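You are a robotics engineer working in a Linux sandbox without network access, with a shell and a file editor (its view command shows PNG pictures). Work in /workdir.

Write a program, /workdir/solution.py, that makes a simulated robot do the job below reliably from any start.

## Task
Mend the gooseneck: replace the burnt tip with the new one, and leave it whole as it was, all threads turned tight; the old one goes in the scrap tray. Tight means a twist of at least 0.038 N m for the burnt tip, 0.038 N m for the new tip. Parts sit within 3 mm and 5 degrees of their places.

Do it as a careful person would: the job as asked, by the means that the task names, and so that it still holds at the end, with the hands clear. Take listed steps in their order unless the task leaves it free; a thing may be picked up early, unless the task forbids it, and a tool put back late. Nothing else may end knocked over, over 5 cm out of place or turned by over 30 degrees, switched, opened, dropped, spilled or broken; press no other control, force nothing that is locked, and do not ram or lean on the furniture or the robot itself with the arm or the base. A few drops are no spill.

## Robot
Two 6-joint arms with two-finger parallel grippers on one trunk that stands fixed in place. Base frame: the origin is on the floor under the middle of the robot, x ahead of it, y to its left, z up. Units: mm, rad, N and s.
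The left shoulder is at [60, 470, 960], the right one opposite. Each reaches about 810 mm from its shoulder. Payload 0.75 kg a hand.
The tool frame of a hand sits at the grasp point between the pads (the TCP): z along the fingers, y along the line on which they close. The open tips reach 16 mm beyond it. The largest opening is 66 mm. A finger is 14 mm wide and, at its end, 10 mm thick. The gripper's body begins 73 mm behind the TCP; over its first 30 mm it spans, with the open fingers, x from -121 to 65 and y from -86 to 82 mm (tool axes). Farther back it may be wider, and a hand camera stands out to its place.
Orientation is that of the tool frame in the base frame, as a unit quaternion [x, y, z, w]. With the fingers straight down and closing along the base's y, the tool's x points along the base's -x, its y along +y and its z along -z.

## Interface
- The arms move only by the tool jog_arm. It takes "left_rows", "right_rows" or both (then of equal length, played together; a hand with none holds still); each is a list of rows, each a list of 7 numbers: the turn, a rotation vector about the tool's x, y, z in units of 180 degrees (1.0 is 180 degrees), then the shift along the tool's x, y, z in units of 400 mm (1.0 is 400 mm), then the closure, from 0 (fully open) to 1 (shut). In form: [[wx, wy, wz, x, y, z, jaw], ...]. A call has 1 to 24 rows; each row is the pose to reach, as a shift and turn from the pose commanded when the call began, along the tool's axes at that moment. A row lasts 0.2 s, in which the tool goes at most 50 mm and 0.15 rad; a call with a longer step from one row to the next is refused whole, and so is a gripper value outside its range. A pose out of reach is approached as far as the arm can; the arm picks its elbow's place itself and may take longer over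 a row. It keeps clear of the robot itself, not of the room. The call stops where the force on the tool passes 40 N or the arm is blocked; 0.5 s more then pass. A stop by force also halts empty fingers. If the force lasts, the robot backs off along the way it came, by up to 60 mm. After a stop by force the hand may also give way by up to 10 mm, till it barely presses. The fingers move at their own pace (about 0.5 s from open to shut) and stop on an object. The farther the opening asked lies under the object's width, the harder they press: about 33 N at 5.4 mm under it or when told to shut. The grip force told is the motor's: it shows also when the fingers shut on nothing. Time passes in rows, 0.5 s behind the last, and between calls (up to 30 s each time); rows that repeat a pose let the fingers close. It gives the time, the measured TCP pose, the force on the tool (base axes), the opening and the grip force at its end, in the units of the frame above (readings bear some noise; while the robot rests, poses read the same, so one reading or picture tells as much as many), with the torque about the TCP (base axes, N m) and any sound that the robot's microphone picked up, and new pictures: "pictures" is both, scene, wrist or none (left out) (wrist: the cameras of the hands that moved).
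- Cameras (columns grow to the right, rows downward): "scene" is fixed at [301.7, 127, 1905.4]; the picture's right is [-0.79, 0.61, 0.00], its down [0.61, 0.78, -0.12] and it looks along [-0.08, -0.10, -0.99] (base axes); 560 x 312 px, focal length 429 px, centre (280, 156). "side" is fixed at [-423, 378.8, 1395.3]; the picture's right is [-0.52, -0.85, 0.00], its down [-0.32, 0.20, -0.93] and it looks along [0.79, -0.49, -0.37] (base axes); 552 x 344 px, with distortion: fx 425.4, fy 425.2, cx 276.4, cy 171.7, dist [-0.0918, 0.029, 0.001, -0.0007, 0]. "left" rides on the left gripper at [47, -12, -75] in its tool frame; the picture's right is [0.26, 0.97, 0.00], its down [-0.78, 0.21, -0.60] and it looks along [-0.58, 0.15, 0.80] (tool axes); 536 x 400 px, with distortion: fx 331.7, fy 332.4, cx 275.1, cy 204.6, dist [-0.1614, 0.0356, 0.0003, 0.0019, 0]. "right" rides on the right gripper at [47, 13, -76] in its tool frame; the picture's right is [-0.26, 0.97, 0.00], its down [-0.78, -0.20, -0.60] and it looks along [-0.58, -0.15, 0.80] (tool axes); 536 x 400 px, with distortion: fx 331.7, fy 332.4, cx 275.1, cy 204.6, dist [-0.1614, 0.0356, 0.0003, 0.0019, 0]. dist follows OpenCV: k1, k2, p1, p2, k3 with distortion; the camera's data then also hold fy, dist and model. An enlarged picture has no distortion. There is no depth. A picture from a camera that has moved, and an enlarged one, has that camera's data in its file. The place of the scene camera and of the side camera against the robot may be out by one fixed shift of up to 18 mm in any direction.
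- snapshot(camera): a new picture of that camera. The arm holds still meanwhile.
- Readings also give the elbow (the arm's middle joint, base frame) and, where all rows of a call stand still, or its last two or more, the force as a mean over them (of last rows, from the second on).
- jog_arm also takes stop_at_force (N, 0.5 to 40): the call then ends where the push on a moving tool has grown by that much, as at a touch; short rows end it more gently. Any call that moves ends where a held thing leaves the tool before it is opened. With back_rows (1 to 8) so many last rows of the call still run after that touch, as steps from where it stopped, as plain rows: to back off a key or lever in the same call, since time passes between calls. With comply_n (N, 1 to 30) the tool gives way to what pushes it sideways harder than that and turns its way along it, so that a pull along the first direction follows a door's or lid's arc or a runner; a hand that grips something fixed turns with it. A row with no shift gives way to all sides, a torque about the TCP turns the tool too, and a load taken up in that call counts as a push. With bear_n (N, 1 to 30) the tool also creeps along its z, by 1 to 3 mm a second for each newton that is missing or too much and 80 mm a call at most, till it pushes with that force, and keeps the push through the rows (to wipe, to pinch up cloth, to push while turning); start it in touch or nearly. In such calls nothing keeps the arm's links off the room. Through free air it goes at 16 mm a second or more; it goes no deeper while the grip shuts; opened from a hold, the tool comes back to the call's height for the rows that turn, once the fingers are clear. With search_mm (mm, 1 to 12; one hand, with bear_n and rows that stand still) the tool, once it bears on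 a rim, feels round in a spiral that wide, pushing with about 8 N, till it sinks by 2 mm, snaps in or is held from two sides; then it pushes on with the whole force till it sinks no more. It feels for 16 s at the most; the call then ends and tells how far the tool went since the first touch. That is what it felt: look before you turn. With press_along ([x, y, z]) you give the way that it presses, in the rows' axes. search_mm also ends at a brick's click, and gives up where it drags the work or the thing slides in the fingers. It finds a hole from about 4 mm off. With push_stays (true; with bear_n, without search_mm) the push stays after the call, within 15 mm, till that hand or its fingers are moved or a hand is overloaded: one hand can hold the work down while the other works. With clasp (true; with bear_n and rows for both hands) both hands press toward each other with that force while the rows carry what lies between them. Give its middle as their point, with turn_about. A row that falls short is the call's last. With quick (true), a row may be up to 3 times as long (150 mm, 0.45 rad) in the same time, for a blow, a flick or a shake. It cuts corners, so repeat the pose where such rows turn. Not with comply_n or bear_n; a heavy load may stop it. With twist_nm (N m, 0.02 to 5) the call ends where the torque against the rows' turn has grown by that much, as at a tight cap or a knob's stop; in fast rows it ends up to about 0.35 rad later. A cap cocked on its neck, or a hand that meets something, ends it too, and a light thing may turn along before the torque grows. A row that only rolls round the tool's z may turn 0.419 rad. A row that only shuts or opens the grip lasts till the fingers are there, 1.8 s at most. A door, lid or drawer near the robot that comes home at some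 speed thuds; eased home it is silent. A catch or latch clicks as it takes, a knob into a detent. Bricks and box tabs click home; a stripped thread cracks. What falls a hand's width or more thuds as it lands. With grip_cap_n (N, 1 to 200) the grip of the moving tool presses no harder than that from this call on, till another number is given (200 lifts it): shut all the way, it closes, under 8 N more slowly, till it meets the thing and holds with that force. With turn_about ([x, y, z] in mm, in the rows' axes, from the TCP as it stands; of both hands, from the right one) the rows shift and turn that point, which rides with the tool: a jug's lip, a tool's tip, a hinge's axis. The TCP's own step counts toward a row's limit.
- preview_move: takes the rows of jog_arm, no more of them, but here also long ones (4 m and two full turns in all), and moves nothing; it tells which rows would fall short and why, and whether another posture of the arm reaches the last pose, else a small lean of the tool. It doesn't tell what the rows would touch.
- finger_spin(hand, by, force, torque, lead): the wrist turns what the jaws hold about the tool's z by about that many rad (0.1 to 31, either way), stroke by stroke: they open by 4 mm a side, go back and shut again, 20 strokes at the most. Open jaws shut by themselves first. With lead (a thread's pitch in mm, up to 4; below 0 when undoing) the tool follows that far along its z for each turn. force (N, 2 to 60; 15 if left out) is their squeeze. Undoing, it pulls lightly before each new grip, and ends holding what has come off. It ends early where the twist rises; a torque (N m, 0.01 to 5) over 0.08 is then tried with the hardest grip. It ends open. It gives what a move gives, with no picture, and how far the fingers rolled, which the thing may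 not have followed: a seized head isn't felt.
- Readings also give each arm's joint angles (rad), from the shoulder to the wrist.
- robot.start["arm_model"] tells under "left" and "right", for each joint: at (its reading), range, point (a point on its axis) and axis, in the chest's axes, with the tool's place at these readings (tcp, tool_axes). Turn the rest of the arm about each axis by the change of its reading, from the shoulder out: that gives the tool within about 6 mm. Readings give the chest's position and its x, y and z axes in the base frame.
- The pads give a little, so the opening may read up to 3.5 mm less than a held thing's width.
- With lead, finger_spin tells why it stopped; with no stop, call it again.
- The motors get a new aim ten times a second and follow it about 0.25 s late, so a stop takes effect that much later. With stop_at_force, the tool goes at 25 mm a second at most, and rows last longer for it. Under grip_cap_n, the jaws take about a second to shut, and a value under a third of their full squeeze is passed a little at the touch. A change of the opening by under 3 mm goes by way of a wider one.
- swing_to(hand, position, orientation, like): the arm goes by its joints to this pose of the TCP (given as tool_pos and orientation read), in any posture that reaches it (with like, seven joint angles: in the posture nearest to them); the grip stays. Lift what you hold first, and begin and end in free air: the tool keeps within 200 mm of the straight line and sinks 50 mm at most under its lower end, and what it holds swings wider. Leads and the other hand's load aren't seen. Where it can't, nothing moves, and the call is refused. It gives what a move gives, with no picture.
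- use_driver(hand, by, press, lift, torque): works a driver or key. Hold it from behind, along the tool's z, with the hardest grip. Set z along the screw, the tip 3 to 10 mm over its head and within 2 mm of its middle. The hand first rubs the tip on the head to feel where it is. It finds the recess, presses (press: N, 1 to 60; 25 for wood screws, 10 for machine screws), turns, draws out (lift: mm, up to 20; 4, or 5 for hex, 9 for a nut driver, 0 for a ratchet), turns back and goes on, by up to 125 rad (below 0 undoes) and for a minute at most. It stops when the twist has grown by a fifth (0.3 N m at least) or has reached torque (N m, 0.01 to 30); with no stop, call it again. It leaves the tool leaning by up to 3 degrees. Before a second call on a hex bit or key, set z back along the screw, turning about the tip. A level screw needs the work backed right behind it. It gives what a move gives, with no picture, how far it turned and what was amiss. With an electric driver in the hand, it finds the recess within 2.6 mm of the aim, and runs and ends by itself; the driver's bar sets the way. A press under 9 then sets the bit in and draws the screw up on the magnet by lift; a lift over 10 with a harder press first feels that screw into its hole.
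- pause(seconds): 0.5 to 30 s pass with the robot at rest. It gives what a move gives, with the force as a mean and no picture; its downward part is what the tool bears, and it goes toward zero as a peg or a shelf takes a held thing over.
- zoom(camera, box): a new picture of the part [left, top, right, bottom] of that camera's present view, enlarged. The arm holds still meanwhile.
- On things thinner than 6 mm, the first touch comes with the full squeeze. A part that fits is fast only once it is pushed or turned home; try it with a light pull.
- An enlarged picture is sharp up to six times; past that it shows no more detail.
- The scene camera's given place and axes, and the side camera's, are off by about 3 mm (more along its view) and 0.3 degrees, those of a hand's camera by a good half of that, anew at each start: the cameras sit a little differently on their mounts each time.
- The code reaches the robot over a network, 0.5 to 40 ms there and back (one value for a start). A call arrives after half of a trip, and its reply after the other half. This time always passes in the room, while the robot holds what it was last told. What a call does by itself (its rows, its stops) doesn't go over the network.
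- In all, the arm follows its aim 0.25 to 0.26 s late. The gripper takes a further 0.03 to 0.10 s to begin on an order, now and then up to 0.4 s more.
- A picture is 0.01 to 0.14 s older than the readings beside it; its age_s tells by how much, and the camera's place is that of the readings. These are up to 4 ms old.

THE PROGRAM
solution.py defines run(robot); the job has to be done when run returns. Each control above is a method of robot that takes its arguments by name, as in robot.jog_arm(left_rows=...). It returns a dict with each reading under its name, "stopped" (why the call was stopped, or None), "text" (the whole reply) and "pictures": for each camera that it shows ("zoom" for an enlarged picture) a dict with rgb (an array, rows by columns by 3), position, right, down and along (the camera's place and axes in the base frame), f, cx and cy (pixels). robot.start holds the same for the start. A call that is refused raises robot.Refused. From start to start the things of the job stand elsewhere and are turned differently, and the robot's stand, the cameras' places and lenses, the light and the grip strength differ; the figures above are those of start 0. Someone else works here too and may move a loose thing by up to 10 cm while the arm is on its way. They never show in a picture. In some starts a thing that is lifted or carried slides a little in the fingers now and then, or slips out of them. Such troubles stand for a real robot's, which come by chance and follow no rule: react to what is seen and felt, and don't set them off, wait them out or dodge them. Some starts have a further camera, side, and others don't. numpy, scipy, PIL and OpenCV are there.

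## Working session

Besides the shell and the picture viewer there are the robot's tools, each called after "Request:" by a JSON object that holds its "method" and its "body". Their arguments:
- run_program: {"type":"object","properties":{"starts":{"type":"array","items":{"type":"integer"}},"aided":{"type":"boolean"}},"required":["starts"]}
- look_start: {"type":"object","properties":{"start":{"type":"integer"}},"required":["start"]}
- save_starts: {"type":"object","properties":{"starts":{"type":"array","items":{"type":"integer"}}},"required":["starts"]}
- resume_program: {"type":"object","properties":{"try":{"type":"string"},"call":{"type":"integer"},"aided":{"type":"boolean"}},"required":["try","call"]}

Start 0 reads:
clock: 0.0
left_tool_pos: [278.7, 218.0, 1154.3]
left_orientation: [0.001, 1.0, 0.005, -0.004]
left_wrist_force: [0.7, -0.2, 0.8]
left_wrist_torque: [-0.01, 0.0, -0.01]
left_gripper_width: 66.1
left_gripper_force: 0.1
left_joint angles: [0.855, -0.03, 0.0, 1.288, 0.0, 1.897, 0.853]
left_elbow: [91.8, 431.5, 1264.5]
right_tool_pos: [300.5, -469.8, 1157.0]
right_orientation: [0.0, 1.0, 0.001, -0.006]
right_wrist_force: [0.4, -0.2, 0.5]
right_wrist_torque: [-0.05, 0.04, -0.02]
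right_gripper_width: 66.0
right_gripper_force: 0.0
right_joint angles: [0.0, -0.333, 0.0, 1.587, 0.002, 1.902, 0.0]
right_elbow: [18.5, -469.2, 1263.4]
chest position: [-0.1, -0.0, 960.0]
chest axes: [[1.0, 0.0, 0.0], [0.0, 1.0, 0.0], [0.0, 0.0, 1.0]]
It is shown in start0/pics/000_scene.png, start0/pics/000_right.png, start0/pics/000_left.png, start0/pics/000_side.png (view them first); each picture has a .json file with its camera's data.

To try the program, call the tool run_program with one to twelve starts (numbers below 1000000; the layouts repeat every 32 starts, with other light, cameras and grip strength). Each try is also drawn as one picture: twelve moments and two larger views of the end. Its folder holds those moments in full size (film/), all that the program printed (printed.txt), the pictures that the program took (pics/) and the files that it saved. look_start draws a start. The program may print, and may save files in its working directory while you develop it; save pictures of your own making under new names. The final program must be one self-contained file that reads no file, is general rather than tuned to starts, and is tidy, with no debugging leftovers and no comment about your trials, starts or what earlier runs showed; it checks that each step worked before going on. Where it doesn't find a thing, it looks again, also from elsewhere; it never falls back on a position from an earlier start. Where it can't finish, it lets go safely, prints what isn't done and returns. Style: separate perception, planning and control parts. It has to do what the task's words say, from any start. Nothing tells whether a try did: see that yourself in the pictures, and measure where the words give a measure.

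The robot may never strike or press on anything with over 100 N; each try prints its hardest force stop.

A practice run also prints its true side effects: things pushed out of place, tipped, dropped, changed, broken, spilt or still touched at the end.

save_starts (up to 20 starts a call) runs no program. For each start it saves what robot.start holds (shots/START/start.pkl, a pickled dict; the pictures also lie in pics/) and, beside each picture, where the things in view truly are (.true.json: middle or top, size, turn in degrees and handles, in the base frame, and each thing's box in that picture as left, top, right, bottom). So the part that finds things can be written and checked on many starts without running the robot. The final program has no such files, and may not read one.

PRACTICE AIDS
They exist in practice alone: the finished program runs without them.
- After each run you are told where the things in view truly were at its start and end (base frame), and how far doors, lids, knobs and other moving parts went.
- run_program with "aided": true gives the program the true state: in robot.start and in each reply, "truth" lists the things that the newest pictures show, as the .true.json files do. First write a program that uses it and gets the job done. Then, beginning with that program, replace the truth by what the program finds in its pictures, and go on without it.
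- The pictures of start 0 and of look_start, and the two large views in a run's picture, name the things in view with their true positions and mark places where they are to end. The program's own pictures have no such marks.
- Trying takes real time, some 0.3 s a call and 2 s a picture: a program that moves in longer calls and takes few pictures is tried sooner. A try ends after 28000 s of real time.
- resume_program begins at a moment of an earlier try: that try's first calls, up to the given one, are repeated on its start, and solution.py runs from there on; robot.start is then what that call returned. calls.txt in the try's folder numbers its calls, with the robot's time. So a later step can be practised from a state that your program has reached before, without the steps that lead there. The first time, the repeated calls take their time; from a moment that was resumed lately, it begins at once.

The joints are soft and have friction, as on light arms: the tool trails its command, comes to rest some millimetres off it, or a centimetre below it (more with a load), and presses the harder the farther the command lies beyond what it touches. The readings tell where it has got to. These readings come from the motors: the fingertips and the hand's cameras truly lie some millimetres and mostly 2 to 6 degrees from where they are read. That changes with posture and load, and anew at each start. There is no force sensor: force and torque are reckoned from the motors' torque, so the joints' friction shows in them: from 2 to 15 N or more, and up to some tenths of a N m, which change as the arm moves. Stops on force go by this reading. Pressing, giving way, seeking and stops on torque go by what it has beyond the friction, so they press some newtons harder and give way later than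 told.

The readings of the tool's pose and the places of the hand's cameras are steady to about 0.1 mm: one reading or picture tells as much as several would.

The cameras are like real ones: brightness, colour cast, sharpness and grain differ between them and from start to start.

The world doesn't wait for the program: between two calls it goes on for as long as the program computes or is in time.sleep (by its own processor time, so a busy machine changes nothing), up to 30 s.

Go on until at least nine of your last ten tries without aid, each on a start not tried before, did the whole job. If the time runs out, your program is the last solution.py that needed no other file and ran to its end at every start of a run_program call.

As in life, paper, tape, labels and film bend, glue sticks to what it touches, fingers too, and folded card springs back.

```bash
cd /workdir; ls -laR . | head -50; cat start0/pics/*.json; nproc; free -g; python3 -V
```

```text
.:
total 16
drwxr-xr-x  4 agent agent 4096 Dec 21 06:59 .
drwxr-xr-x 22 root  root  4096 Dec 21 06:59 ..
drwxr-xr-x  2 agent agent 4096 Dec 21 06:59 pics
drwxr-xr-x  3 agent agent 4096 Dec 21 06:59 start0

./pics:
total 8
drwxr-xr-x 2 agent agent 4096 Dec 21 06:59 .
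drwxr-xr-x 4 agent agent 4096 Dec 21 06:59 ..

./start0:
total 12
drwxr-xr-x 3 agent agent 4096 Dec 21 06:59 .
drwxr-xr-x 4 agent agent 4096 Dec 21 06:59 ..
drwxr-xr-x 2 agent agent 4096 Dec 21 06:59 pics

./start0/pics:
total 1068
drwxr-xr-x 2 agent agent   4096 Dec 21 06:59 .
drwxr-xr-x 3 agent agent   4096 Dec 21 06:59 ..
-rw-r--r-- 1 agent agent    274 Jan  1  1970 000_left.json
-rw-r--r-- 1 agent agent 274533 Jan  1  1970 000_left.png
-rw-r--r-- 1 agent agent    277 Jan  1  1970 000_right.json
-rw-r--r-- 1 agent agent 261672 Jan  1  1970 000_right.png
-rw-r--r-- 1 agent agent    196 Jan  1  1970 000_scene.json
-rw-r--r-- 1 agent agent 238699 Jan  1  1970 000_scene.png
-rw-r--r-- 1 agent agent    274 Jan  1  1970 000_side.json
-rw-r--r-- 1 agent agent 284566 Jan  1  1970 000_side.png
{"position": [231.9, 205.8, 1230.0], "right": [-0.2543, 0.9671, 0.0111], "down": [0.7806, 0.1985, 0.5928], "along": [0.5711, 0.1594, -0.8053], "f": 331.7, "cx": 275.1, "cy": 204.6, "fy": 332.4, "dist": [-0.1614, 0.0356, 0.0003, 0.0019, 0], "model": "radial", "age_s": 0.037}{"position": [254.2, -457.8, 1233.6], "right": [0.2562, 0.9666, -0.0023], "down": [0.7827, -0.2061, 0.5873], "along": [0.5672, -0.1523, -0.8094], "f": 331.7, "cx": 275.1, "cy": 204.6, "fy": 332.4, "dist": [-0.1614, 0.0356, 0.0003, 0.0019, 0], "model": "radial", "age_s": 0.028}{"position": [301.7, 127.0, 1905.4], "right": [-0.7902, 0.6128, 0.0], "down": [0.6081, 0.7841, -0.1239], "along": [-0.0759, -0.0979, -0.9923], "f": 428.6, "cx": 280.0, "cy": 156.0, "age_s": 0.065}{"position": [-423.0, 378.8, 1395.3], "right": [-0.5232, -0.8522, 0.0], "down": [-0.3185, 0.1955, -0.9275], "along": [0.7905, -0.4853, -0.3737], "f": 425.4, "cx": 276.4, "cy": 171.7, "fy": 425.2, "dist": [-0.0918, 0.029, 0.001, -0.0007, 0], "model": "radial",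 "age_s": 0.11}2
               total        used        free      shared  buff/cache   available
Mem:               3           0           3           0           0           3
Swap:              0           0           0
Python 3.13.15
```

View /workdir/start0/pics/000_scene.png

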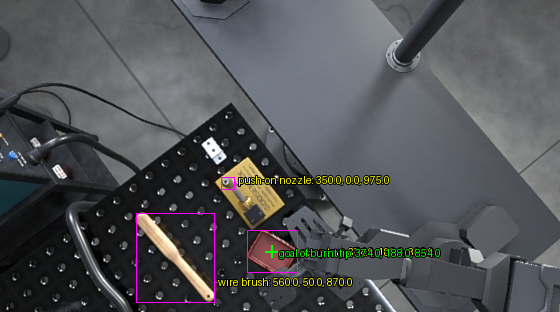

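View /workdir/start0/pics/000_right.png

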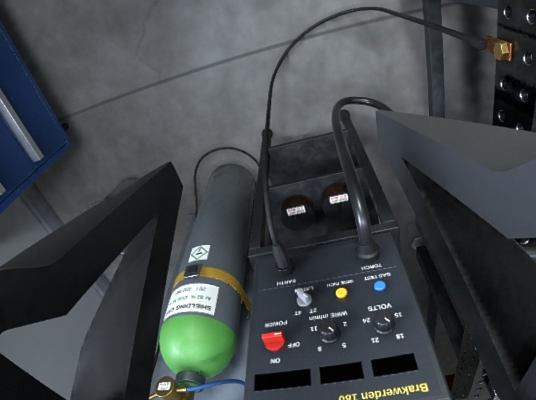

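View /workdir/start0/pics/000_left.png

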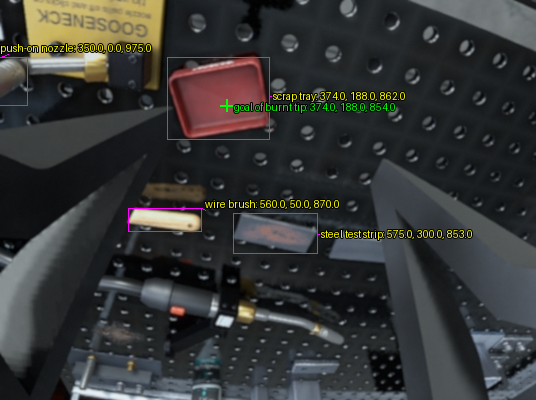

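View /workdir/start0/pics/000_side.png

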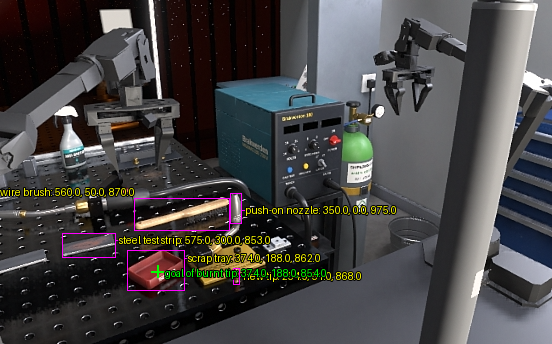

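Request:
{"method": "save_starts", "body": {"starts": [0,1,2,3,4,5,6,7,8,9,10,11,12,13,14,15]}}

```text
shots/0: start.pkl, pics/000_scene.true.json, pics/000_right.true.json, pics/000_left.true.json, pics/000_side.true.json
shots/1: start.pkl, pics/000_scene.true.json, pics/000_right.true.json, pics/000_left.true.json, pics/000_side.true.json
shots/2: start.pkl, pics/000_scene.true.json, pics/000_right.true.json, pics/000_left.true.json, pics/000_side.true.json
shots/3: start.pkl, pics/000_scene.true.json, pics/000_right.true.json, pics/000_left.true.json, pics/000_side.true.json
shots/4: start.pkl, pics/000_scene.true.json, pics/000_right.true.json, pics/000_left.true.json, pics/000_side.true.json
shots/5: start.pkl, pics/000_scene.true.json, pics/000_right.true.json, pics/000_left.true.json, pics/000_side.true.json
shots/6: start.pkl, pics/000_scene.true.json, pics/000_right.true.json, pics/000_left.true.json, pics/000_side.true.json
shots/7: start.pkl, pics/000_scene.true.json, pics/000_right.true.json, pics/000_left.true.json, pics/000_side.true.json
shots/8: start.pkl, pics/000_scene.true.json, pics/000_right.true.json, pics/000_left.true.json, pics/000_side.true.json
shots/9: start.pkl, pics/000_scene.true.json, pics/000_right.true.json, pics/000_left.true.json, pics/000_side.true.json
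shots/10: start.pkl, pics/000_scene.true.json, pics/000_right.true.json, pics/000_left.true.json, pics/000_side.true.json
shots/11: start.pkl, pics/000_scene.true.json, pics/000_right.true.json, pics/000_left.true.json, pics/000_side.true.json
shots/12: start.pkl, pics/000_scene.true.json, pics/000_right.true.json, pics/000_left.true.json, pics/000_side.true.json
shots/13: start.pkl, pics/000_scene.true.json, pics/000_right.true.json, pics/000_left.true.json, pics/000_side.true.json
shots/14: start.pkl, pics/000_scene.true.json, pics/000_right.true.json, pics/000_left.true.json, pics/000_side.true.json
shots/15: start.pkl, pics/000_scene.true.json, pics/000_right.true.json, pics/000_left.true.json, pics/000_side.true.json
```

Request:
{"method": "save_starts", "body": {"starts": [16,17,18,19,20,21,22,23,24,25,26,27,28,29,30,31]}}

```text
shots/16: start.pkl, pics/000_scene.true.json, pics/000_right.true.json, pics/000_left.true.json, pics/000_side.true.json
shots/17: start.pkl, pics/000_scene.true.json, pics/000_right.true.json, pics/000_left.true.json, pics/000_side.true.json
shots/18: start.pkl, pics/000_scene.true.json, pics/000_right.true.json, pics/000_left.true.json, pics/000_side.true.json
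shots/19: start.pkl, pics/000_scene.true.json, pics/000_right.true.json, pics/000_left.true.json, pics/000_side.true.json
shots/20: start.pkl, pics/000_scene.true.json, pics/000_right.true.json, pics/000_left.true.json, pics/000_side.true.json
shots/21: start.pkl, pics/000_scene.true.json, pics/000_right.true.json, pics/000_left.true.json, pics/000_side.true.json
shots/22: start.pkl, pics/000_scene.true.json, pics/000_right.true.json, pics/000_left.true.json, pics/000_side.true.json
shots/23: start.pkl, pics/000_scene.true.json, pics/000_right.true.json, pics/000_left.true.json, pics/000_side.true.json
shots/24: start.pkl, pics/000_scene.true.json, pics/000_right.true.json, pics/000_left.true.json, pics/000_side.true.json
shots/25: start.pkl, pics/000_scene.true.json, pics/000_right.true.json, pics/000_left.true.json, pics/000_side.true.json
shots/26: start.pkl, pics/000_scene.true.json, pics/000_right.true.json, pics/000_left.true.json, pics/000_side.true.json
shots/27: start.pkl, pics/000_scene.true.json, pics/000_right.true.json, pics/000_left.true.json, pics/000_side.true.json
shots/28: start.pkl, pics/000_scene.true.json, pics/000_right.true.json, pics/000_left.true.json, pics/000_side.true.json
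shots/29: start.pkl, pics/000_scene.true.json, pics/000_right.true.json, pics/000_left.true.json, pics/000_side.true.json
shots/30: start.pkl, pics/000_scene.true.json, pics/000_right.true.json, pics/000_left.true.json, pics/000_side.true.json
shots/31: start.pkl, pics/000_scene.true.json, pics/000_right.true.json, pics/000_left.true.json, pics/000_side.true.json
```

```bash
cd /workdir; ls -R shots/0; cat shots/0/pics/*.true.json; python3 -c "
import pickle
s=pickle.load(open('shots/0/start.pkl','rb'))
for k,v in s.items():
    if k=='pictures':
        for c,p in v.items(): print(c,{a:(b if a!='rgb' else b.shape) for a,b in p.items()})
    else: print(k,v)
"; pip list 2>/dev/null
```

```text
shots/0:
pics
start.pkl

shots/0/pics:
000_left.json
000_left.png
000_left.true.json
000_right.json
000_right.png
000_right.true.json
000_scene.json
000_scene.png
000_scene.true.json
000_side.json
000_side.png
000_side.true.json
{"time_s": 0.0, "things": [{"name": "new tip", "centre": [254.0, 51.0, 868.0], "size": [10.0, 10.0, 36.0], "yaw": -151.0, "tilt": 0, "foot_top_z": [850.0, 886.0]}, {"name": "push-on nozzle", "centre": [350.0, 0.0, 975.0], "size": [24.0, 24.0, 65.0], "yaw": -90.0, "tilt": 0, "foot_top_z": [942.0, 1007.0], "box": [-11, 57, 27, 105]}, {"name": "scrap", "top": [374.0, 188.0, 854.0], "size": [94.0, 69.0], "yaw": -68.0}, {"name": "scrap tray", "centre": [374.0, 188.0, 862.0], "size": [100.0, 75.0, 24.0], "yaw": -68.0, "tilt": 0, "foot_top_z": [850.0, 874.0], "box": [167, 57, 269, 139]}, {"name": "steel test strip", "centre": [575.0, 300.0, 853.0], "size": [120.0, 50.0, 6.0], "yaw": -95.0, "tilt": 0, "foot_top_z": [850.0, 856.0], "box": [233, 213, 317, 253]}, {"name": "wire brush", "centre": [560.0, 50.0, 870.0], "size": [266.0, 30.0, 40.0], "yaw": -85.0, "tilt":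 0, "foot_top_z": [850.0, 890.0], "handles": [[553.0, 126.0, 883.0]], "box": [128, 208, 201, 231]}]}{"time_s": 0.0, "things": [{"name": "new tip", "centre": [254.0, 51.0, 868.0], "size": [10.0, 10.0, 36.0], "yaw": -151.0, "tilt": 0, "foot_top_z": [850.0, 886.0]}, {"name": "push-on nozzle", "centre": [350.0, 0.0, 975.0], "size": [24.0, 24.0, 65.0], "yaw": -90.0, "tilt": 0, "foot_top_z": [942.0, 1007.0]}, {"name": "scrap", "top": [374.0, 188.0, 854.0], "size": [94.0, 69.0], "yaw": -68.0}, {"name": "scrap tray", "centre": [374.0, 188.0, 862.0], "size": [100.0, 75.0, 24.0], "yaw": -68.0, "tilt": 0, "foot_top_z": [850.0, 874.0]}, {"name": "steel test strip", "centre": [575.0, 300.0, 853.0], "size": [120.0, 50.0, 6.0], "yaw": -95.0, "tilt": 0, "foot_top_z": [850.0, 856.0]}, {"name": "wire brush", "centre": [560.0, 50.0, 870.0], "size": [266.0, 30.0, 40.0], "yaw": -85.0, "tilt": 0, "foot_top_z": [850.0, 890.0], "handles": [[553.0, 126.0, 883.0]]}]}{"time_s": 0.0, "things": [{"name": "new tip", "centre": [254.0, 51.0, 868.0], "size": [10.0, 10.0, 36.0], "yaw": -151.0, "tilt": 0, "foot_top_z": [850.0, 886.0]}, {"name": "push-on nozzle", "centre": [350.0, 0.0, 975.0], "size": [24.0, 24.0, 65.0], "yaw": -90.0, "tilt": 0, "foot_top_z": [942.0, 1007.0], "box": [221, 177, 234, 189]}, {"name": "scrap", "top": [374.0, 188.0, 854.0], "size": [94.0, 69.0], "yaw": -68.0}, {"name": "scrap tray", "centre": [374.0, 188.0, 862.0], "size": [100.0, 75.0, 24.0], "yaw": -68.0, "tilt": 0, "foot_top_z": [850.0, 874.0], "box": [247, 230, 297, 272]}, {"name": "steel test strip", "centre": [575.0, 300.0, 853.0], "size": [120.0, 50.0, 6.0], "yaw": -95.0, "tilt": 0, "foot_top_z": [850.0, 856.0]}, {"name": "wire brush", "centre": [560.0, 50.0, 870.0], "size": [266.0, 30.0, 40.0], "yaw": -85.0, "tilt": 0,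 "foot_top_z": [850.0, 890.0], "handles": [[553.0, 126.0, 883.0]], "box": [136, 213, 214, 302]}]}{"time_s": 0.0, "things": [{"name": "new tip", "centre": [254.0, 51.0, 868.0], "size": [10.0, 10.0, 36.0], "yaw": -151.0, "tilt": 0, "foot_top_z": [850.0, 886.0], "box": [233, 268, 239, 284]}, {"name": "push-on nozzle", "centre": [350.0, 0.0, 975.0], "size": [24.0, 24.0, 65.0], "yaw": -90.0, "tilt": 0, "foot_top_z": [942.0, 1007.0], "box": [230, 193, 241, 223]}, {"name": "scrap", "top": [374.0, 188.0, 854.0], "size": [94.0, 69.0], "yaw": -68.0}, {"name": "scrap tray", "centre": [374.0, 188.0, 862.0], "size": [100.0, 75.0, 24.0], "yaw": -68.0, "tilt": 0, "foot_top_z": [850.0, 874.0], "box": [127, 250, 184, 290]}, {"name": "steel test strip", "centre": [575.0, 300.0, 853.0], "size": [120.0, 50.0, 6.0], "yaw": -95.0, "tilt": 0, "foot_top_z": [850.0, 856.0], "box": [62, 233, 115, 257]}, {"name": "wire brush", "centre": [560.0, 50.0, 870.0], "size": [266.0, 30.0, 40.0], "yaw": -85.0, "tilt": 0, "foot_top_z": [850.0, 890.0], "handles": [[553.0, 126.0, 883.0]], "box": [134, 198, 229, 230]}]}stopped None
text clock: 0.0
left_tool_pos: [278.7, 218.0, 1154.3]
left_orientation: [0.001, 1.0, 0.005, -0.004]
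left_wrist_force: [0.7, -0.2, 0.8]
left_wrist_torque: [-0.01, 0.0, -0.01]
left_gripper_width: 66.1
left_gripper_force: 0.1
left_joint angles: [0.855, -0.03, 0.0, 1.288, 0.0, 1.897, 0.853]
left_elbow: [91.8, 431.5, 1264.5]
right_tool_pos: [300.5, -469.8, 1157.0]
right_orientation: [0.0, 1.0, 0.001, -0.006]
right_wrist_force: [0.4, -0.2, 0.5]
right_wrist_torque: [-0.05, 0.04, -0.02]
right_gripper_width: 66.0
right_gripper_force: 0.0
right_joint angles: [0.0, -0.333, 0.0, 1.587, 0.002, 1.902, 0.0]
right_elbow: [18.5, -469.2, 1263.4]
chest position: [-0.1, -0.0, 960.0]
chest axes: [[1.0, 0.0, 0.0], [0.0, 1.0, 0.0], [0.0, 0.0, 1.0]]
clock 0.0
left_tool_pos [278.7, 218.0, 1154.3]
left_orientation [0.001, 1.0, 0.005, -0.004]
left_wrist_force [0.7, -0.2, 0.8]
left_wrist_torque [-0.01, 0.0, -0.01]
left_gripper_width 66.1
left_gripper_force 0.1
left_joint angles [0.855, -0.03, 0.0, 1.288, 0.0, 1.897, 0.853]
left_elbow [91.8, 431.5, 1264.5]
right_tool_pos [300.5, -469.8, 1157.0]
right_orientation [0.0, 1.0, 0.001, -0.006]
right_wrist_force [0.4, -0.2, 0.5]
right_wrist_torque [-0.05, 0.04, -0.02]
right_gripper_width 66.0
right_gripper_force 0.0
right_joint angles [0.0, -0.333, 0.0, 1.587, 0.002, 1.902, 0.0]
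right_elbow [18.5, -469.2, 1263.4]
chest position [-0.1, -0.0, 960.0]
chest axes [[1.0, 0.0, 0.0], [0.0, 1.0, 0.0], [0.0, 0.0, 1.0]]
scene {'position': array([ 301.7,  127. , 1905.4]), 'right': array([-0.7902,  0.6128,  0.    ]), 'down': array([ 0.6081,  0.7841, -0.1239]), 'along': array([-0.0759, -0.0979, -0.9923]), 'f': 428.6, 'cx': 280.0, 'cy': 156.0, 'age_s': 0.065, 'rgb': (312, 560, 3)}
right {'position': array([ 254.2, -457.8, 1233.6]), 'right': array([ 0.2562,  0.9666, -0.0023]), 'down': array([ 0.7827, -0.2061,  0.5873]), 'along': array([ 0.5672, -0.1523, -0.8094]), 'f': 331.7, 'cx': 275.1, 'cy': 204.6, 'fy': 332.4, 'dist': array([-0.1614,  0.0356,  0.0003,  0.0019,  0.    ]), 'model': 'radial', 'age_s': 0.028, 'rgb': (400, 536, 3)}
left {'position': array([ 231.9,  205.8, 1230. ]), 'right': array([-0.2543,  0.9671,  0.0111]), 'down': array([0.7806, 0.1985, 0.5928]), 'along': array([ 0.5711,  0.1594, -0.8053]), 'f': 331.7, 'cx': 275.1, 'cy': 204.6, 'fy': 332.4, 'dist': array([-0.1614,  0.0356,  0.0003,  0.0019,  0.    ]), 'model': 'radial', 'age_s': 0.037, 'rgb': (400, 536, 3)}
side {'position': array([-423. ,  378.8, 1395.3]), 'right': array([-0.5232, -0.8522,  0.    ]), 'down': array([-0.3185,  0.1955, -0.9275]), 'along': array([ 0.7905, -0.4853, -0.3737]), 'f': 425.4, 'cx': 276.4, 'cy': 171.7, 'fy': 425.2, 'dist': array([-0.0918,  0.029 ,  0.001 , -0.0007,  0.    ]), 'model': 'radial', 'age_s': 0.11, 'rgb': (344, 552, 3)}
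arm_model {'left': {'at': [0.85591, -0.02932, 0.0, 1.28753, 0.00017, 1.89682, 0.85382], 'range': [[-3.05433, 3.05433], [-1.81514, 1.22173], [0.0, 0.0], [0.03491, 3.10669], [-3.05433, 3.05433], [-1.8326, 2.19911], [-3.05433, 3.05433]], 'point': [[60.0, 470.0, -48.0], [60.0, 470.0, 0.0], [60.0, 470.0, 0.0], [93.3, 431.7, 301.6], [218.0, 288.0, 363.1], [280.4, 216.1, 393.9], [279.5, 217.2, 289.1]], 'axis': [[0.0, 0.0, -1.0], [0.7551, 0.6556, 0.0], [0.0, 0.0, 0.0], [0.7551, 0.6556, 0.0], [-0.6238, 0.7185, -0.3075], [0.7552, 0.6555, -0.0002], [0.009, -0.01, 0.9999]], 'slides': [False, False, False, False, False, False, False], 'tcp': [278.7, 218.1, 194.1], 'tool_axes': [[-1.0, 0.0013, 0.0082], [0.0014, 0.9999, 0.01], [-0.0082, 0.01, -0.9999]]}, 'right': {'at': [0.00052, -0.33318, 0.0, 1.58633, 0.00105, 1.90154, -0.00017], 'range': [[-3.05433, 3.05433], [-1.81514, 1.22173], [0.0, 0.0], [0.03491, 3.10669], [-3.05433, 3.05433], [-1.8326, 2.19911], [-3.05433, 3.05433]], 'point': [[60.0, -470.0, -48.1], [60.0, -470.0, 0.0], [60.0, -470.0, 0.0], [18.2, -470.0, 303.0], [208.2, -469.9, 365.4], [303.2, -469.9, 396.7], [301.8, -469.8, 291.9]], 'axis': [[0.0, 0.0, 1.0], [-0.0005, 1.0, 0.0], [0.0, 0.0, 0.0], [-0.0005, 1.0, 0.0], [0.95, 0.0005, 0.3123], [-0.0009, 1.0, 0.0011], [-0.0132, 0.001, -0.9999]], 'slides': [False, False, False, False, False, False, False], 'tcp': [300.6, -469.7, 196.9], 'tool_axes': [[-0.9999, -0.0002, 0.0124], [-0.0002, 1.0, 0.0011], [-0.0124, 0.001, -0.9999]]}}
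```

```bash
cd /workdir; python3 -c "
import json,pickle,numpy as np
for i in range(32):
    t=json.load(open(f'shots/{i}/pics/000_scene.true.json'))
    s=pickle.load(open(f'shots/{i}/start.pkl','rb'))
    print(i, list(s['pictures']), s['left_tool_pos'], s['right_tool_pos'], s['chest position'], s['pictures']['scene']['position'],s['pictures']['scene']['rgb'].shape)
    for th in t['things']:
        if th['name']=='scrap': continue
        print('    ',th['name'],th.get('centre'),th['size'],th['yaw'],th.get('tilt'),th.get('box'))
"; python3 -c "import cv2,scipy,numpy;print(cv2.__version__,scipy.__version__,numpy.__version__)"; python3 -c "import matplotlib; print(matplotlib.__version__)"; python3 -c "import mujoco"; python3 -c "import torch"
```

```text
0 ['scene', 'right', 'left', 'side'] [278.7, 218.0, 1154.3] [300.5, -469.8, 1157.0] [-0.1, -0.0, 960.0] [ 301.7  127.  1905.4] (312, 560, 3)
     new tip [254.0, 51.0, 868.0] [10.0, 10.0, 36.0] -151.0 0 None
     push-on nozzle [350.0, 0.0, 975.0] [24.0, 24.0, 65.0] -90.0 0 [221, 177, 234, 189]
     scrap tray [374.0, 188.0, 862.0] [100.0, 75.0, 24.0] -68.0 0 [247, 230, 297, 272]
     steel test strip [575.0, 300.0, 853.0] [120.0, 50.0, 6.0] -95.0 0 None
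     wire brush [560.0, 50.0, 870.0] [266.0, 30.0, 40.0] -85.0 0 [136, 213, 214, 302]
1 ['scene', 'right', 'left', 'side'] [300.7, 469.3, 1157.0] [291.3, -299.9, 1154.6] [-0.1, 0.1, 959.9] [ 323.1  -18.5 1897.3] (312, 560, 3)
     new tip [415.0, -130.0, 868.0] [10.0, 10.0, 36.0] -104.0 0 None
     push-on nozzle [350.0, -200.0, 975.0] [24.0, 24.0, 65.0] -90.0 0 [192, 193, 207, 205]
     burnt tip [350.0, -200.0, 986.0] [10.0, 10.0, 36.0] -90.0 0 None
     wire brush [560.0, -150.0, 870.0] [266.0, 30.0, 40.0] -85.0 0 [130, 267, 239, 312]
2 ['scene', 'right', 'left', 'side'] [266.3, 114.2, 1153.6] [266.8, -110.0, 1153.3] [0.0, 0.0, 959.8] [ 560.9  119.5 2128.4] (312, 560, 3)
     new tip [263.0, -142.0, 868.0] [10.0, 10.0, 36.0] 78.0 0 None
     push-on nozzle [350.0, -50.0, 975.0] [24.0, 24.0, 65.0] -90.0 0 [250, 190, 260, 202]
     burnt tip [350.0, -50.0, 986.0] [10.0, 10.0, 36.0] -90.0 0 None
     scrap tray [427.0, 115.0, 862.0] [100.0, 75.0, 24.0] -100.0 0 [277, 230, 318, 270]
     wire brush [560.0, 0.0, 870.0] [266.0, 30.0, 40.0] -85.0 0 [197, 257, 287, 296]
3 ['scene', 'right', 'left', 'side'] [266.4, 111.7, 1153.6] [258.6, -129.6, 1154.0] [0.0, -0.1, 959.9] [ 454.9   48.8 1799.9] (312, 560, 3)
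     new tip [297.0, -89.0, 868.0] [10.0, 10.0, 36.0] -22.0 0 None
     push-on nozzle [400.0, -100.0, 975.0] [24.0, 24.0, 65.0] -90.0 0 [224, 184, 238, 200]
     scrap tray [438.0, 112.0, 862.0] [100.0, 75.0, 24.0] -114.0 0 [280, 243, 332, 301]
4 ['scene', 'right', 'left', 'side'] [271.6, 100.3, 1153.2] [263.8, -117.9, 1153.7] [-0.1, 0.1, 960.0] [ 533.3   -6.  2105.4] (312, 560, 3)
     new tip [463.0, 30.0, 868.0] [10.0, 10.0, 36.0] 169.0 0 None
     push-on nozzle [350.0, -100.0, 975.0] [24.0, 24.0, 65.0] -90.0 0 [238, 196, 249, 208]
     burnt tip [350.0, -100.0, 986.0] [10.0, 10.0, 36.0] -90.0 0 None
     scrap tray [393.0, 112.0, 862.0] [100.0, 75.0, 24.0] -85.0 0 [301, 203, 339, 233]
     wire brush [560.0, -50.0, 870.0] [266.0, 30.0, 40.0] -85.0 0 [219, 270, 315, 293]
     steel test strip [575.0, 200.0, 853.0] [120.0, 50.0, 6.0] -95.0 0 [334, 271, 377, 291]
5 ['scene', 'right', 'left', 'side'] [274.5, 89.7, 1153.3] [260.0, -125.9, 1153.8] [-0.0, 0.1, 959.8] [ 336.    -9.7 1812.3] (312, 560, 3)
     new tip [439.0, -168.0, 868.0] [10.0, 10.0, 36.0] -96.0 0 None
     push-on nozzle [350.0, -100.0, 975.0] [24.0, 24.0, 65.0] -90.0 0 [240, 140, 253, 154]
     burnt tip [350.0, -100.0, 986.0] [10.0, 10.0, 36.0] -90.0 0 None
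     scrap tray [416.0, 105.0, 862.0] [100.0, 75.0, 24.0] -99.0 0 [267, 210, 308, 265]
     wire brush [560.0, -50.0, 870.0] [266.0, 30.0, 40.0] -85.0 0 [149, 190, 244, 277]
     steel test strip [575.0, 200.0, 853.0] [120.0, 50.0, 6.0] -95.0 0 [245, 289, 280, 312]
6 ['scene', 'right', 'left', 'side'] [300.7, 469.8, 1157.1] [275.7, -314.9, 1154.9] [-0.1, 0.1, 959.9] [  74.5  -56.1 1929.5] (312, 560, 3)
     new tip [260.0, -92.0, 855.0] [10.0, 10.0, 36.0] 92.0 90 [275, 169, 282, 183]
     push-on nozzle [350.0, -150.0, 975.0] [24.0, 24.0, 65.0] -90.0 0 [288, 118, 299, 133]
     burnt tip [350.0, -150.0, 986.0] [10.0, 10.0, 36.0] -90.0 0 None
     scrap tray [452.0, -187.0, 862.0] [100.0, 75.0, 24.0] -140.0 0 [274, 76, 319, 119]
     steel test strip [580.0, 310.0, 853.0] [120.0, 50.0, 6.0] -87.0 0 [81, 81, 129, 110]
     wire brush [560.0, -100.0, 870.0] [266.0, 30.0, 40.0] -85.0 0 [206, 47, 303, 83]
7 ['scene', 'right', 'left', 'side'] [300.5, 470.6, 1156.3] [268.5, -230.6, 1155.0] [0.1, 0.2, 960.0] [ 279.   184.5 1899.1] (312, 560, 3)
     new tip [453.0, -152.0, 868.0] [10.0, 10.0, 36.0] 175.0 0 None
     push-on nozzle [350.0, -200.0, 975.0] [24.0, 24.0, 65.0] -90.0 0 [233, 142, 245, 159]
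     burnt tip [350.0, -200.0, 986.0] [10.0, 10.0, 36.0] -90.0 0 None
     scrap tray [419.0, -74.0, 862.0] [100.0, 75.0, 24.0] -76.0 0 [197, 191, 234, 237]
     wire brush [560.0, -150.0, 870.0] [266.0, 30.0, 40.0] -85.0 0 [152, 137, 166, 239]
8 ['scene', 'right', 'left', 'side'] [300.4, 187.2, 1153.5] [279.9, -71.9, 1154.4] [-0.0, 0.1, 959.8] [ 397.8   44.8 1826.1] (312, 560, 3)
     new tip [347.0, -25.0, 868.0] [10.0, 10.0, 36.0] -117.0 0 None
     push-on nozzle [400.0, 50.0, 975.0] [24.0, 24.0, 65.0] -90.0 0 [280, 208, 292, 220]
     scrap tray [511.0, 195.0, 862.0] [100.0, 75.0, 24.0] -78.0 0 [336, 214, 390, 265]
     wire brush [610.0, 100.0, 870.0] [266.0, 30.0, 40.0] -85.0 0 [293, 268, 397, 312]
9 ['scene', 'right', 'left', 'side'] [311.4, 280.3, 1154.6] [300.9, -469.6, 1157.4] [-0.0, -0.0, 960.0] [ 501.1 -109.5 1876.4] (312, 560, 3)
     new tip [413.0, 59.0, 868.0] [10.0, 10.0, 36.0] 98.0 0 None
     push-on nozzle [350.0, 100.0, 975.0] [24.0, 24.0, 65.0] -90.0 0 [296, 195, 307, 211]
     burnt tip [350.0, 100.0, 986.0] [10.0, 10.0, 36.0] -90.0 0 None
     scrap tray [449.0, 176.0, 862.0] [100.0, 75.0, 24.0] -177.0 0 [326, 198, 376, 247]
     wire brush [560.0, 150.0, 870.0] [266.0, 30.0, 40.0] -85.0 0 [340, 217, 416, 310]
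     steel test strip [575.0, 400.0, 853.0] [120.0, 50.0, 6.0] -95.0 0 [424, 176, 472, 220]
10 ['scene', 'right', 'left', 'side'] [300.4, 469.8, 1156.9] [304.1, -369.7, 1155.1] [-0.1, -0.0, 960.0] [ 589.3  -12.1 1893.3] (312, 560, 3)
     new tip [370.0, -218.0, 876.0] [10.0, 10.0, 36.0] 111.0 0 None
     push-on nozzle [400.0, -250.0, 975.0] [24.0, 24.0, 65.0] -90.0 0 [214, 174, 227, 190]
     wire brush [610.0, -200.0, 870.0] [266.0, 30.0, 40.0] -85.0 0 [150, 258, 259, 306]
11 ['scene', 'right', 'left', 'side'] [274.6, 91.3, 1153.3] [266.2, -113.0, 1153.8] [-0.1, -0.1, 960.1] [ 401.7   81.2 2131.4] (312, 560, 3)
     new tip [402.0, -12.0, 855.0] [10.0, 10.0, 36.0] -91.0 90 [248, 218, 255, 230]
     push-on nozzle [350.0, -100.0, 975.0] [24.0, 24.0, 65.0] -90.0 0 [221, 187, 232, 198]
     burnt tip [350.0, -100.0, 986.0] [10.0, 10.0, 36.0] -90.0 0 None
     scrap tray [290.0, 116.0, 862.0] [100.0, 75.0, 24.0] -95.0 0 [301, 195, 326, 223]
     wire brush [560.0, -50.0, 870.0] [266.0, 30.0, 40.0] -85.0 0 [172, 253, 263, 288]
     steel test strip [575.0, 200.0, 853.0] [120.0, 50.0, 6.0] -95.0 0 [274, 291, 319, 312]
12 ['scene', 'right', 'left', 'side'] [312.5, 278.2, 1154.4] [300.5, -470.6, 1157.1] [0.0, -0.0, 959.9] [ 350.4  150.8 1862.7] (312, 560, 3)
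     new tip [264.0, 26.0, 868.0] [10.0, 10.0, 36.0] -5.0 0 None
     push-on nozzle [350.0, 100.0, 975.0] [24.0, 24.0, 65.0] -90.0 0 [248, 211, 261, 223]
     burnt tip [350.0, 100.0, 986.0] [10.0, 10.0, 36.0] -90.0 0 None
     scrap tray [441.0, 152.0, 862.0] [100.0, 75.0, 24.0] -48.0 0 [226, 247, 272, 283]
     wire brush [560.0, 150.0, 870.0] [266.0, 30.0, 40.0] -85.0 0 [164, 271, 227, 312]
     steel test strip [575.0, 400.0, 853.0] [120.0, 50.0, 6.0] -95.0 0 None
13 ['scene', 'right', 'left', 'side'] [280.3, 71.8, 1152.3] [253.5, -138.4, 1153.7] [-0.1, 0.0, 960.1] [ 508.6 -232.6 2110.4] (312, 560, 3)
     new tip [473.0, -131.0, 868.0] [10.0, 10.0, 36.0] -50.0 0 None
     push-on nozzle [350.0, -100.0, 975.0] [24.0, 24.0, 65.0] -90.0 0 [276, 188, 284, 200]
     burnt tip [350.0, -100.0, 986.0] [10.0, 10.0, 36.0] -90.0 0 None
     scrap tray [440.0, 2.0, 862.0] [100.0, 75.0, 24.0] -90.0 0 [306, 182, 346, 221]
     wire brush [560.0, -50.0, 870.0] [266.0, 30.0, 40.0] -85.0 0 [308, 208, 375, 280]
     steel test strip [575.0, 200.0, 853.0] [120.0, 50.0, 6.0] -95.0 0 [384, 175, 425, 211]
14 ['scene', 'right', 'left', 'side'] [300.9, 470.6, 1156.9] [310.5, -279.6, 1154.8] [-0.1, -0.1, 960.0] [ 325.   -26.  1883.4] (312, 560, 3)
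     new tip [435.0, -134.0, 868.0] [10.0, 10.0, 36.0] -4.0 0 None
     push-on nozzle [350.0, -200.0, 975.0] [24.0, 24.0, 65.0] -90.0 0 [203, 168, 218, 181]
     burnt tip [350.0, -200.0, 986.0] [10.0, 10.0, 36.0] -90.0 0 None
     wire brush [560.0, -150.0, 870.0] [266.0, 30.0, 40.0] -85.0 0 [126, 227, 223, 300]
     scrap tray [366.0, -18.0, 862.0] [100.0, 75.0, 24.0] -112.0 0 [249, 208, 295, 259]
15 ['scene', 'right', 'left', 'side'] [280.0, 73.4, 1152.7] [308.4, -173.8, 1153.8] [-0.0, 0.0, 960.3] [ 376.4 -113.6 1796.1] (312, 560, 3)
     new tip [430.0, -173.0, 868.0] [10.0, 10.0, 36.0] 29.0 0 None
     push-on nozzle [350.0, -100.0, 975.0] [24.0, 24.0, 65.0] -90.0 0 [272, 206, 284, 219]
     burnt tip [350.0, -100.0, 986.0] [10.0, 10.0, 36.0] -90.0 0 None
     scrap tray [423.0, 102.0, 862.0] [100.0, 75.0, 24.0] -65.0 0 [342, 142, 386, 194]
     wire brush [560.0, -50.0, 870.0] [266.0, 30.0, 40.0] -85.0 0 [328, 211, 408, 312]
     steel test strip [575.0, 200.0, 853.0] [120.0, 50.0, 6.0] -95.0 0 [416, 156, 470, 209]
16 ['scene', 'right', 'left', 'side'] [266.1, 112.6, 1153.7] [262.5, -120.8, 1153.6] [0.0, 0.2, 960.1] [ 380.1   85.9 1822.9] (312, 560, 3)
     new tip [502.0, -118.0, 868.0] [10.0, 10.0, 36.0] 87.0 0 None
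     push-on nozzle [400.0, -50.0, 975.0] [24.0, 24.0, 65.0] -90.0 0 [249, 150, 262, 165]
     scrap tray [444.0, 160.0, 862.0] [100.0, 75.0, 24.0] -66.0 0 [235, 233, 287, 288]
17 ['scene', 'right', 'left', 'side'] [301.2, 469.8, 1174.6] [287.8, -206.4, 1178.0] [-0.0, 0.1, 959.9] [ 565.8  132.4 1874. ] (312, 560, 3)
     new tip [346.0, -203.0, 856.0] [10.0, 10.0, 36.0] -175.0 83 [132, 210, 148, 214]
     push-on nozzle [350.0, -150.0, 975.0] [24.0, 24.0, 65.0] -90.0 0 [140, 195, 157, 211]
     burnt tip [350.0, -150.0, 986.0] [10.0, 10.0, 36.0] -90.0 0 None
     scrap tray [444.0, -40.0, 862.0] [100.0, 75.0, 24.0] -115.0 0 [178, 230, 230, 277]
     wire brush [560.0, -100.0, 870.0] [266.0, 30.0, 40.0] -85.0 0 [111, 295, 234, 312]
18 ['scene', 'right', 'left', 'side'] [265.0, 115.8, 1153.1] [256.1, -134.0, 1154.1] [-0.1, -0.0, 959.9] [ 442.1 -119.3 1751. ] (312, 560, 3)
     new tip [247.0, -57.0, 868.0] [10.0, 10.0, 36.0] -67.0 0 None
     push-on nozzle [350.0, -100.0, 975.0] [24.0, 24.0, 65.0] -90.0 0 [258, 254, 272, 270]
     burnt tip [350.0, -100.0, 986.0] [10.0, 10.0, 36.0] -90.0 0 None
     scrap tray [310.0, 136.0, 862.0] [100.0, 75.0, 24.0] -110.0 0 [331, 178, 384, 219]
     wire brush [560.0, -50.0, 870.0] [266.0, 30.0, 40.0] -85.0 0 None
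     steel test strip [575.0, 200.0, 853.0] [120.0, 50.0, 6.0] -95.0 0 [419, 276, 484, 312]
19 ['scene', 'right', 'left', 'side'] [300.5, 470.4, 1156.3] [299.4, -188.6, 1154.1] [-0.0, 0.1, 959.9] [ 545.2 -119.4 1824.7] (312, 560, 3)
     new tip [493.0, -147.0, 868.0] [10.0, 10.0, 36.0] 164.0 0 None
     push-on nozzle [400.0, -150.0, 975.0] [24.0, 24.0, 65.0] -90.0 0 [244, 207, 257, 222]
     burnt tip [400.0, -150.0, 986.0] [10.0, 10.0, 36.0] -90.0 0 None
     scrap tray [488.0, -44.0, 862.0] [100.0, 75.0, 24.0] -73.0 0 [281, 227, 334, 277]
     wire brush [610.0, -100.0, 870.0] [266.0, 30.0, 40.0] -85.0 0 [277, 291, 356, 312]
20 ['scene', 'right', 'left', 'side'] [277.6, 80.0, 1153.3] [261.4, -124.0, 1153.7] [-0.2, -0.2, 959.9] [ 366.6  -24.7 1793.4] (312, 560, 3)
     new tip [434.0, -118.0, 868.0] [10.0, 10.0, 36.0] -157.0 0 None
     push-on nozzle [350.0, -100.0, 975.0] [24.0, 24.0, 65.0] -90.0 0 [234, 219, 248, 232]
     burnt tip [350.0, -100.0, 986.0] [10.0, 10.0, 36.0] -90.0 0 None
     scrap tray [399.0, 98.0, 862.0] [100.0, 75.0, 24.0] -75.0 0 [311, 209, 361, 256]
     wire brush [560.0, -50.0, 870.0] [266.0, 30.0, 40.0] -85.0 0 [301, 299, 348, 312]
     steel test strip [575.0, 200.0, 853.0] [120.0, 50.0, 6.0] -95.0 0 [370, 290, 429, 312]
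21 ['scene', 'right', 'left', 'side'] [271.4, 101.1, 1153.8] [301.0, -184.8, 1153.9] [0.1, -0.1, 960.0] [ 384.9  -91.  1772.2] (312, 560, 3)
     new tip [492.0, -34.0, 868.0] [10.0, 10.0, 36.0] -28.0 0 None
     push-on nozzle [400.0, -150.0, 975.0] [24.0, 24.0, 65.0] -90.0 0 [249, 250, 263, 264]
     burnt tip [400.0, -150.0, 986.0] [10.0, 10.0, 36.0] -90.0 0 None
     scrap tray [378.0, 64.0, 862.0] [100.0, 75.0, 24.0] -85.0 0 [317, 174, 374, 226]
     wire brush [610.0, -100.0, 870.0] [266.0, 30.0, 40.0] -85.0 0 [361, 301, 386, 312]
22 ['scene', 'right', 'left', 'side'] [300.5, 469.5, 1156.9] [305.0, -178.8, 1154.1] [0.1, 0.0, 959.9] [ 339.8  202.3 1886.9] (312, 560, 3)
     new tip [403.0, -113.0, 855.0] [10.0, 10.0, 36.0] -81.0 90 [188, 176, 200, 187]
     push-on nozzle [350.0, -100.0, 975.0] [24.0, 24.0, 65.0] -90.0 0 [201, 156, 215, 172]
     burnt tip [350.0, -100.0, 986.0] [10.0, 10.0, 36.0] -90.0 0 None
     wire brush [560.0, -50.0, 870.0] [266.0, 30.0, 40.0] -85.0 0 [113, 189, 178, 286]
     steel test strip [580.0, 360.0, 853.0] [120.0, 50.0, 6.0] -87.0 0 None
     scrap tray [328.0, 138.0, 862.0] [100.0, 75.0, 24.0] -57.0 0 [246, 231, 296, 278]
23 ['scene', 'right', 'left', 'side'] [300.4, 470.4, 1156.6] [308.1, -283.1, 1154.8] [0.1, -0.1, 960.1] [ 364.6  -22.4 1915.7] (312, 560, 3)
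     new tip [502.0, -200.0, 868.0] [10.0, 10.0, 36.0] 13.0 0 None
     push-on nozzle [400.0, -250.0, 975.0] [24.0, 24.0, 65.0] -90.0 0 [189, 161, 203, 174]
     burnt tip [400.0, -250.0, 986.0] [10.0, 10.0, 36.0] -90.0 0 None
     scrap tray [365.0, -10.0, 862.0] [100.0, 75.0, 24.0] -79.0 0 [258, 207, 307, 254]
     wire brush [610.0, -200.0, 870.0] [266.0, 30.0, 40.0] -85.0 0 [112, 211, 199, 288]
24 ['scene', 'right', 'left', 'side'] [301.0, 470.6, 1176.8] [300.6, -186.3, 1180.4] [0.1, 0.1, 960.1] [  97.6  200.1 1874. ] (312, 560, 3)
     new tip [285.0, -172.0, 868.0] [10.0, 10.0, 36.0] 179.0 0 None
     push-on nozzle [350.0, -100.0, 975.0] [24.0, 24.0, 65.0] -90.0 0 [253, 124, 264, 142]
     burnt tip [350.0, -100.0, 986.0] [10.0, 10.0, 36.0] -90.0 0 None
     wire brush [560.0, -50.0, 870.0] [266.0, 30.0, 40.0] -85.0 0 [149, 81, 210, 168]
     scrap tray [396.0, 100.0, 862.0] [100.0, 75.0, 24.0] -79.0 0 [178, 182, 222, 230]
     steel test strip [580.0, 360.0, 853.0] [120.0, 50.0, 6.0] -87.0 0 [48, 232, 97, 288]
25 ['scene', 'right', 'left', 'side'] [309.0, 171.4, 1153.6] [268.3, -108.3, 1153.2] [0.0, -0.0, 960.2] [ 481.2   31.5 1783.5] (312, 560, 3)
     new tip [339.0, 89.0, 868.0] [10.0, 10.0, 36.0] 155.0 0 None
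     push-on nozzle [350.0, -50.0, 975.0] [24.0, 24.0, 65.0] -90.0 0 [243, 203, 255, 218]
     scrap tray [446.0, 93.0, 862.0] [100.0, 75.0, 24.0] -81.0 0 [286, 248, 332, 284]
     steel test strip [575.0, 250.0, 853.0] [120.0, 50.0, 6.0] -95.0 0 None
     wire brush [560.0, 0.0, 870.0] [266.0, 30.0, 40.0] -85.0 0 [202, 307, 324, 312]
26 ['scene', 'right', 'left', 'side'] [275.5, 88.1, 1153.0] [302.0, -184.8, 1153.8] [0.1, 0.1, 960.1] [ 375.6 -152.5 1789.2] (312, 560, 3)
     new tip [456.0, -95.0, 868.0] [10.0, 10.0, 36.0] 47.0 0 None
     push-on nozzle [350.0, -100.0, 975.0] [24.0, 24.0, 65.0] -90.0 0 [280, 212, 293, 227]
     burnt tip [350.0, -100.0, 986.0] [10.0, 10.0, 36.0] -90.0 0 None
     scrap tray [420.0, 90.0, 862.0] [100.0, 75.0, 24.0] -106.0 0 [336, 147, 392, 200]
     wire brush [560.0, -50.0, 870.0] [266.0, 30.0, 40.0] -85.0 0 [347, 209, 417, 312]
     steel test strip [575.0, 200.0, 853.0] [120.0, 50.0, 6.0] -95.0 0 [423, 151, 474, 205]
27 ['scene', 'right', 'left', 'side'] [301.1, 470.5, 1188.2] [302.1, -290.1, 1191.2] [0.1, 0.1, 960.0] [ 598.7  190.4 1867.7] (312, 560, 3)
     new tip [454.0, -182.0, 868.0] [10.0, 10.0, 36.0] 81.0 0 None
     push-on nozzle [400.0, -250.0, 975.0] [24.0, 24.0, 65.0] -90.0 0 [119, 199, 136, 217]
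     burnt tip [400.0, -250.0, 986.0] [10.0, 10.0, 36.0] -90.0 0 None
     scrap tray [397.0, -79.0, 862.0] [100.0, 75.0, 24.0] -90.0 0 [179, 223, 229, 266]
     wire brush [610.0, -200.0, 870.0] [266.0, 30.0, 40.0] -85.0 0 [58, 293, 122, 312]
28 ['scene', 'right', 'left', 'side'] [275.4, 89.5, 1152.7] [253.4, -139.7, 1153.9] [0.1, -0.0, 960.0] [ 354.6  -98.6 1808.7] (312, 560, 3)
     new tip [455.0, -169.0, 868.0] [10.0, 10.0, 36.0] 171.0 0 None
     push-on nozzle [350.0, -100.0, 975.0] [24.0, 24.0, 65.0] -90.0 0 [270, 202, 283, 214]
     burnt tip [350.0, -100.0, 986.0] [10.0, 10.0, 36.0] -90.0 0 None
     scrap tray [416.0, 78.0, 862.0] [100.0, 75.0, 24.0] -112.0 0 [324, 141, 378, 190]
     wire brush [560.0, -50.0, 870.0] [266.0, 30.0, 40.0] -85.0 0 [328, 200, 404, 306]
     steel test strip [575.0, 200.0, 853.0] [120.0, 50.0, 6.0] -95.0 0 [412, 144, 465, 196]
29 ['scene', 'right', 'left', 'side'] [255.6, 136.6, 1154.2] [276.9, -82.9, 1153.2] [0.0, 0.0, 960.2] [ 455.3  121.9 2150.4] (312, 560, 3)
     new tip [449.0, -74.0, 868.0] [10.0, 10.0, 36.0] -12.0 0 None
     push-on nozzle [350.0, 0.0, 975.0] [24.0, 24.0, 65.0] -90.0 0 [248, 191, 258, 202]
     scrap tray [326.0, 190.0, 862.0] [100.0, 75.0, 24.0] -109.0 0 [296, 205, 335, 239]
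     wire brush [560.0, 50.0, 870.0] [266.0, 30.0, 40.0] -85.0 0 [197, 255, 285, 292]
30 ['scene', 'right', 'left', 'side'] [300.4, 469.7, 1156.7] [310.0, -281.3, 1154.5] [0.0, -0.0, 959.9] [ 141.2  -98.1 1870. ] (312, 560, 3)
     new tip [411.0, -222.0, 868.0] [10.0, 10.0, 36.0] 168.0 0 None
     push-on nozzle [350.0, -200.0, 975.0] [24.0, 24.0, 65.0] -90.0 0 [313, 122, 326, 137]
     burnt tip [350.0, -200.0, 986.0] [10.0, 10.0, 36.0] -90.0 0 None
     scrap tray [441.0, -107.0, 862.0] [100.0, 75.0, 24.0] -91.0 0 [254, 89, 296, 123]
     wire brush [560.0, -150.0, 870.0] [266.0, 30.0, 40.0] -85.0 0 [233, 43, 340, 69]
31 ['scene', 'right', 'left', 'side'] [269.5, 106.0, 1153.3] [275.1, -88.9, 1153.3] [0.1, 0.1, 959.9] [ 463.6  128.3 2113.7] (312, 560, 3)
     new tip [307.0, -41.0, 876.0] [10.0, 10.0, 36.0] -33.0 0 None
     push-on nozzle [350.0, -50.0, 975.0] [24.0, 24.0, 65.0] -90.0 0 [229, 205, 240, 216]
     burnt tip [350.0, -50.0, 986.0] [10.0, 10.0, 36.0] -90.0 0 None
     scrap tray [304.0, 174.0, 862.0] [100.0, 75.0, 24.0] -63.0 0 [299, 210, 335, 240]
     wire brush [560.0, 0.0, 870.0] [266.0, 30.0, 40.0] -85.0 0 [182, 276, 276, 308]
     steel test strip [575.0, 250.0, 853.0] [120.0, 50.0, 6.0] -95.0 0 None
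4.12.0 1.16.1 2.3.5Traceback (most recent call last):
  File "<string>", line 1, in <module>
    import matplotlib; print(matplotlib.__version__)
    ^^^^^^^^^^^^^^^^^
ModuleNotFoundError: No module named 'matplotlib'
Traceback (most recent call last):
  File "<string>", line 1, in <module>
    import torch
ModuleNotFoundError: No module named 'torch'
```

```bash
cd /workdir; mkdir -p v; cat > mont.py <<'E'
import sys,cv2,numpy as np
def mont(files,out,cols=2,scale=1.0,labels=None):
    ims=[cv2.imread(f) if isinstance(f,str) else f for f in files]
    ims=[cv2.resize(i,None,fx=scale,fy=scale,interpolation=cv2.INTER_CUBIC if scale>1 else cv2.INTER_AREA) for i in ims]
    h=max(i.shape[0] for i in ims); w=max(i.shape[1] for i in ims)
    rows=(len(ims)+cols-1)//cols
    M=np.zeros((rows*h,cols*w,3),np.uint8)
    for k,i in enumerate(ims):
        r,c=divmod(k,cols); M[r*h:r*h+i.shape[0],c*w:c*w+i.shape[1]]=i
        l=labels[k] if labels else (files[k][-28:] if isinstance(files[k],str) else str(k))
        cv2.putText(M,l,(c*w+3,r*h+14),0,0.45,(0,255,255),1)
    cv2.imwrite(out,M)
if __name__=='__main__':
    mont(sys.argv[4:],sys.argv[1],int(sys.argv[2]),float(sys.argv[3]))
E
python3 mont.py v/a.png 3 1 shots/{0..11}/pics/000_scene.png; python3 mont.py v/b.png 3 1 shots/{1,6,10,11,17,22,31,7,14}/pics/000_right.png
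```

```text
(no output)
```

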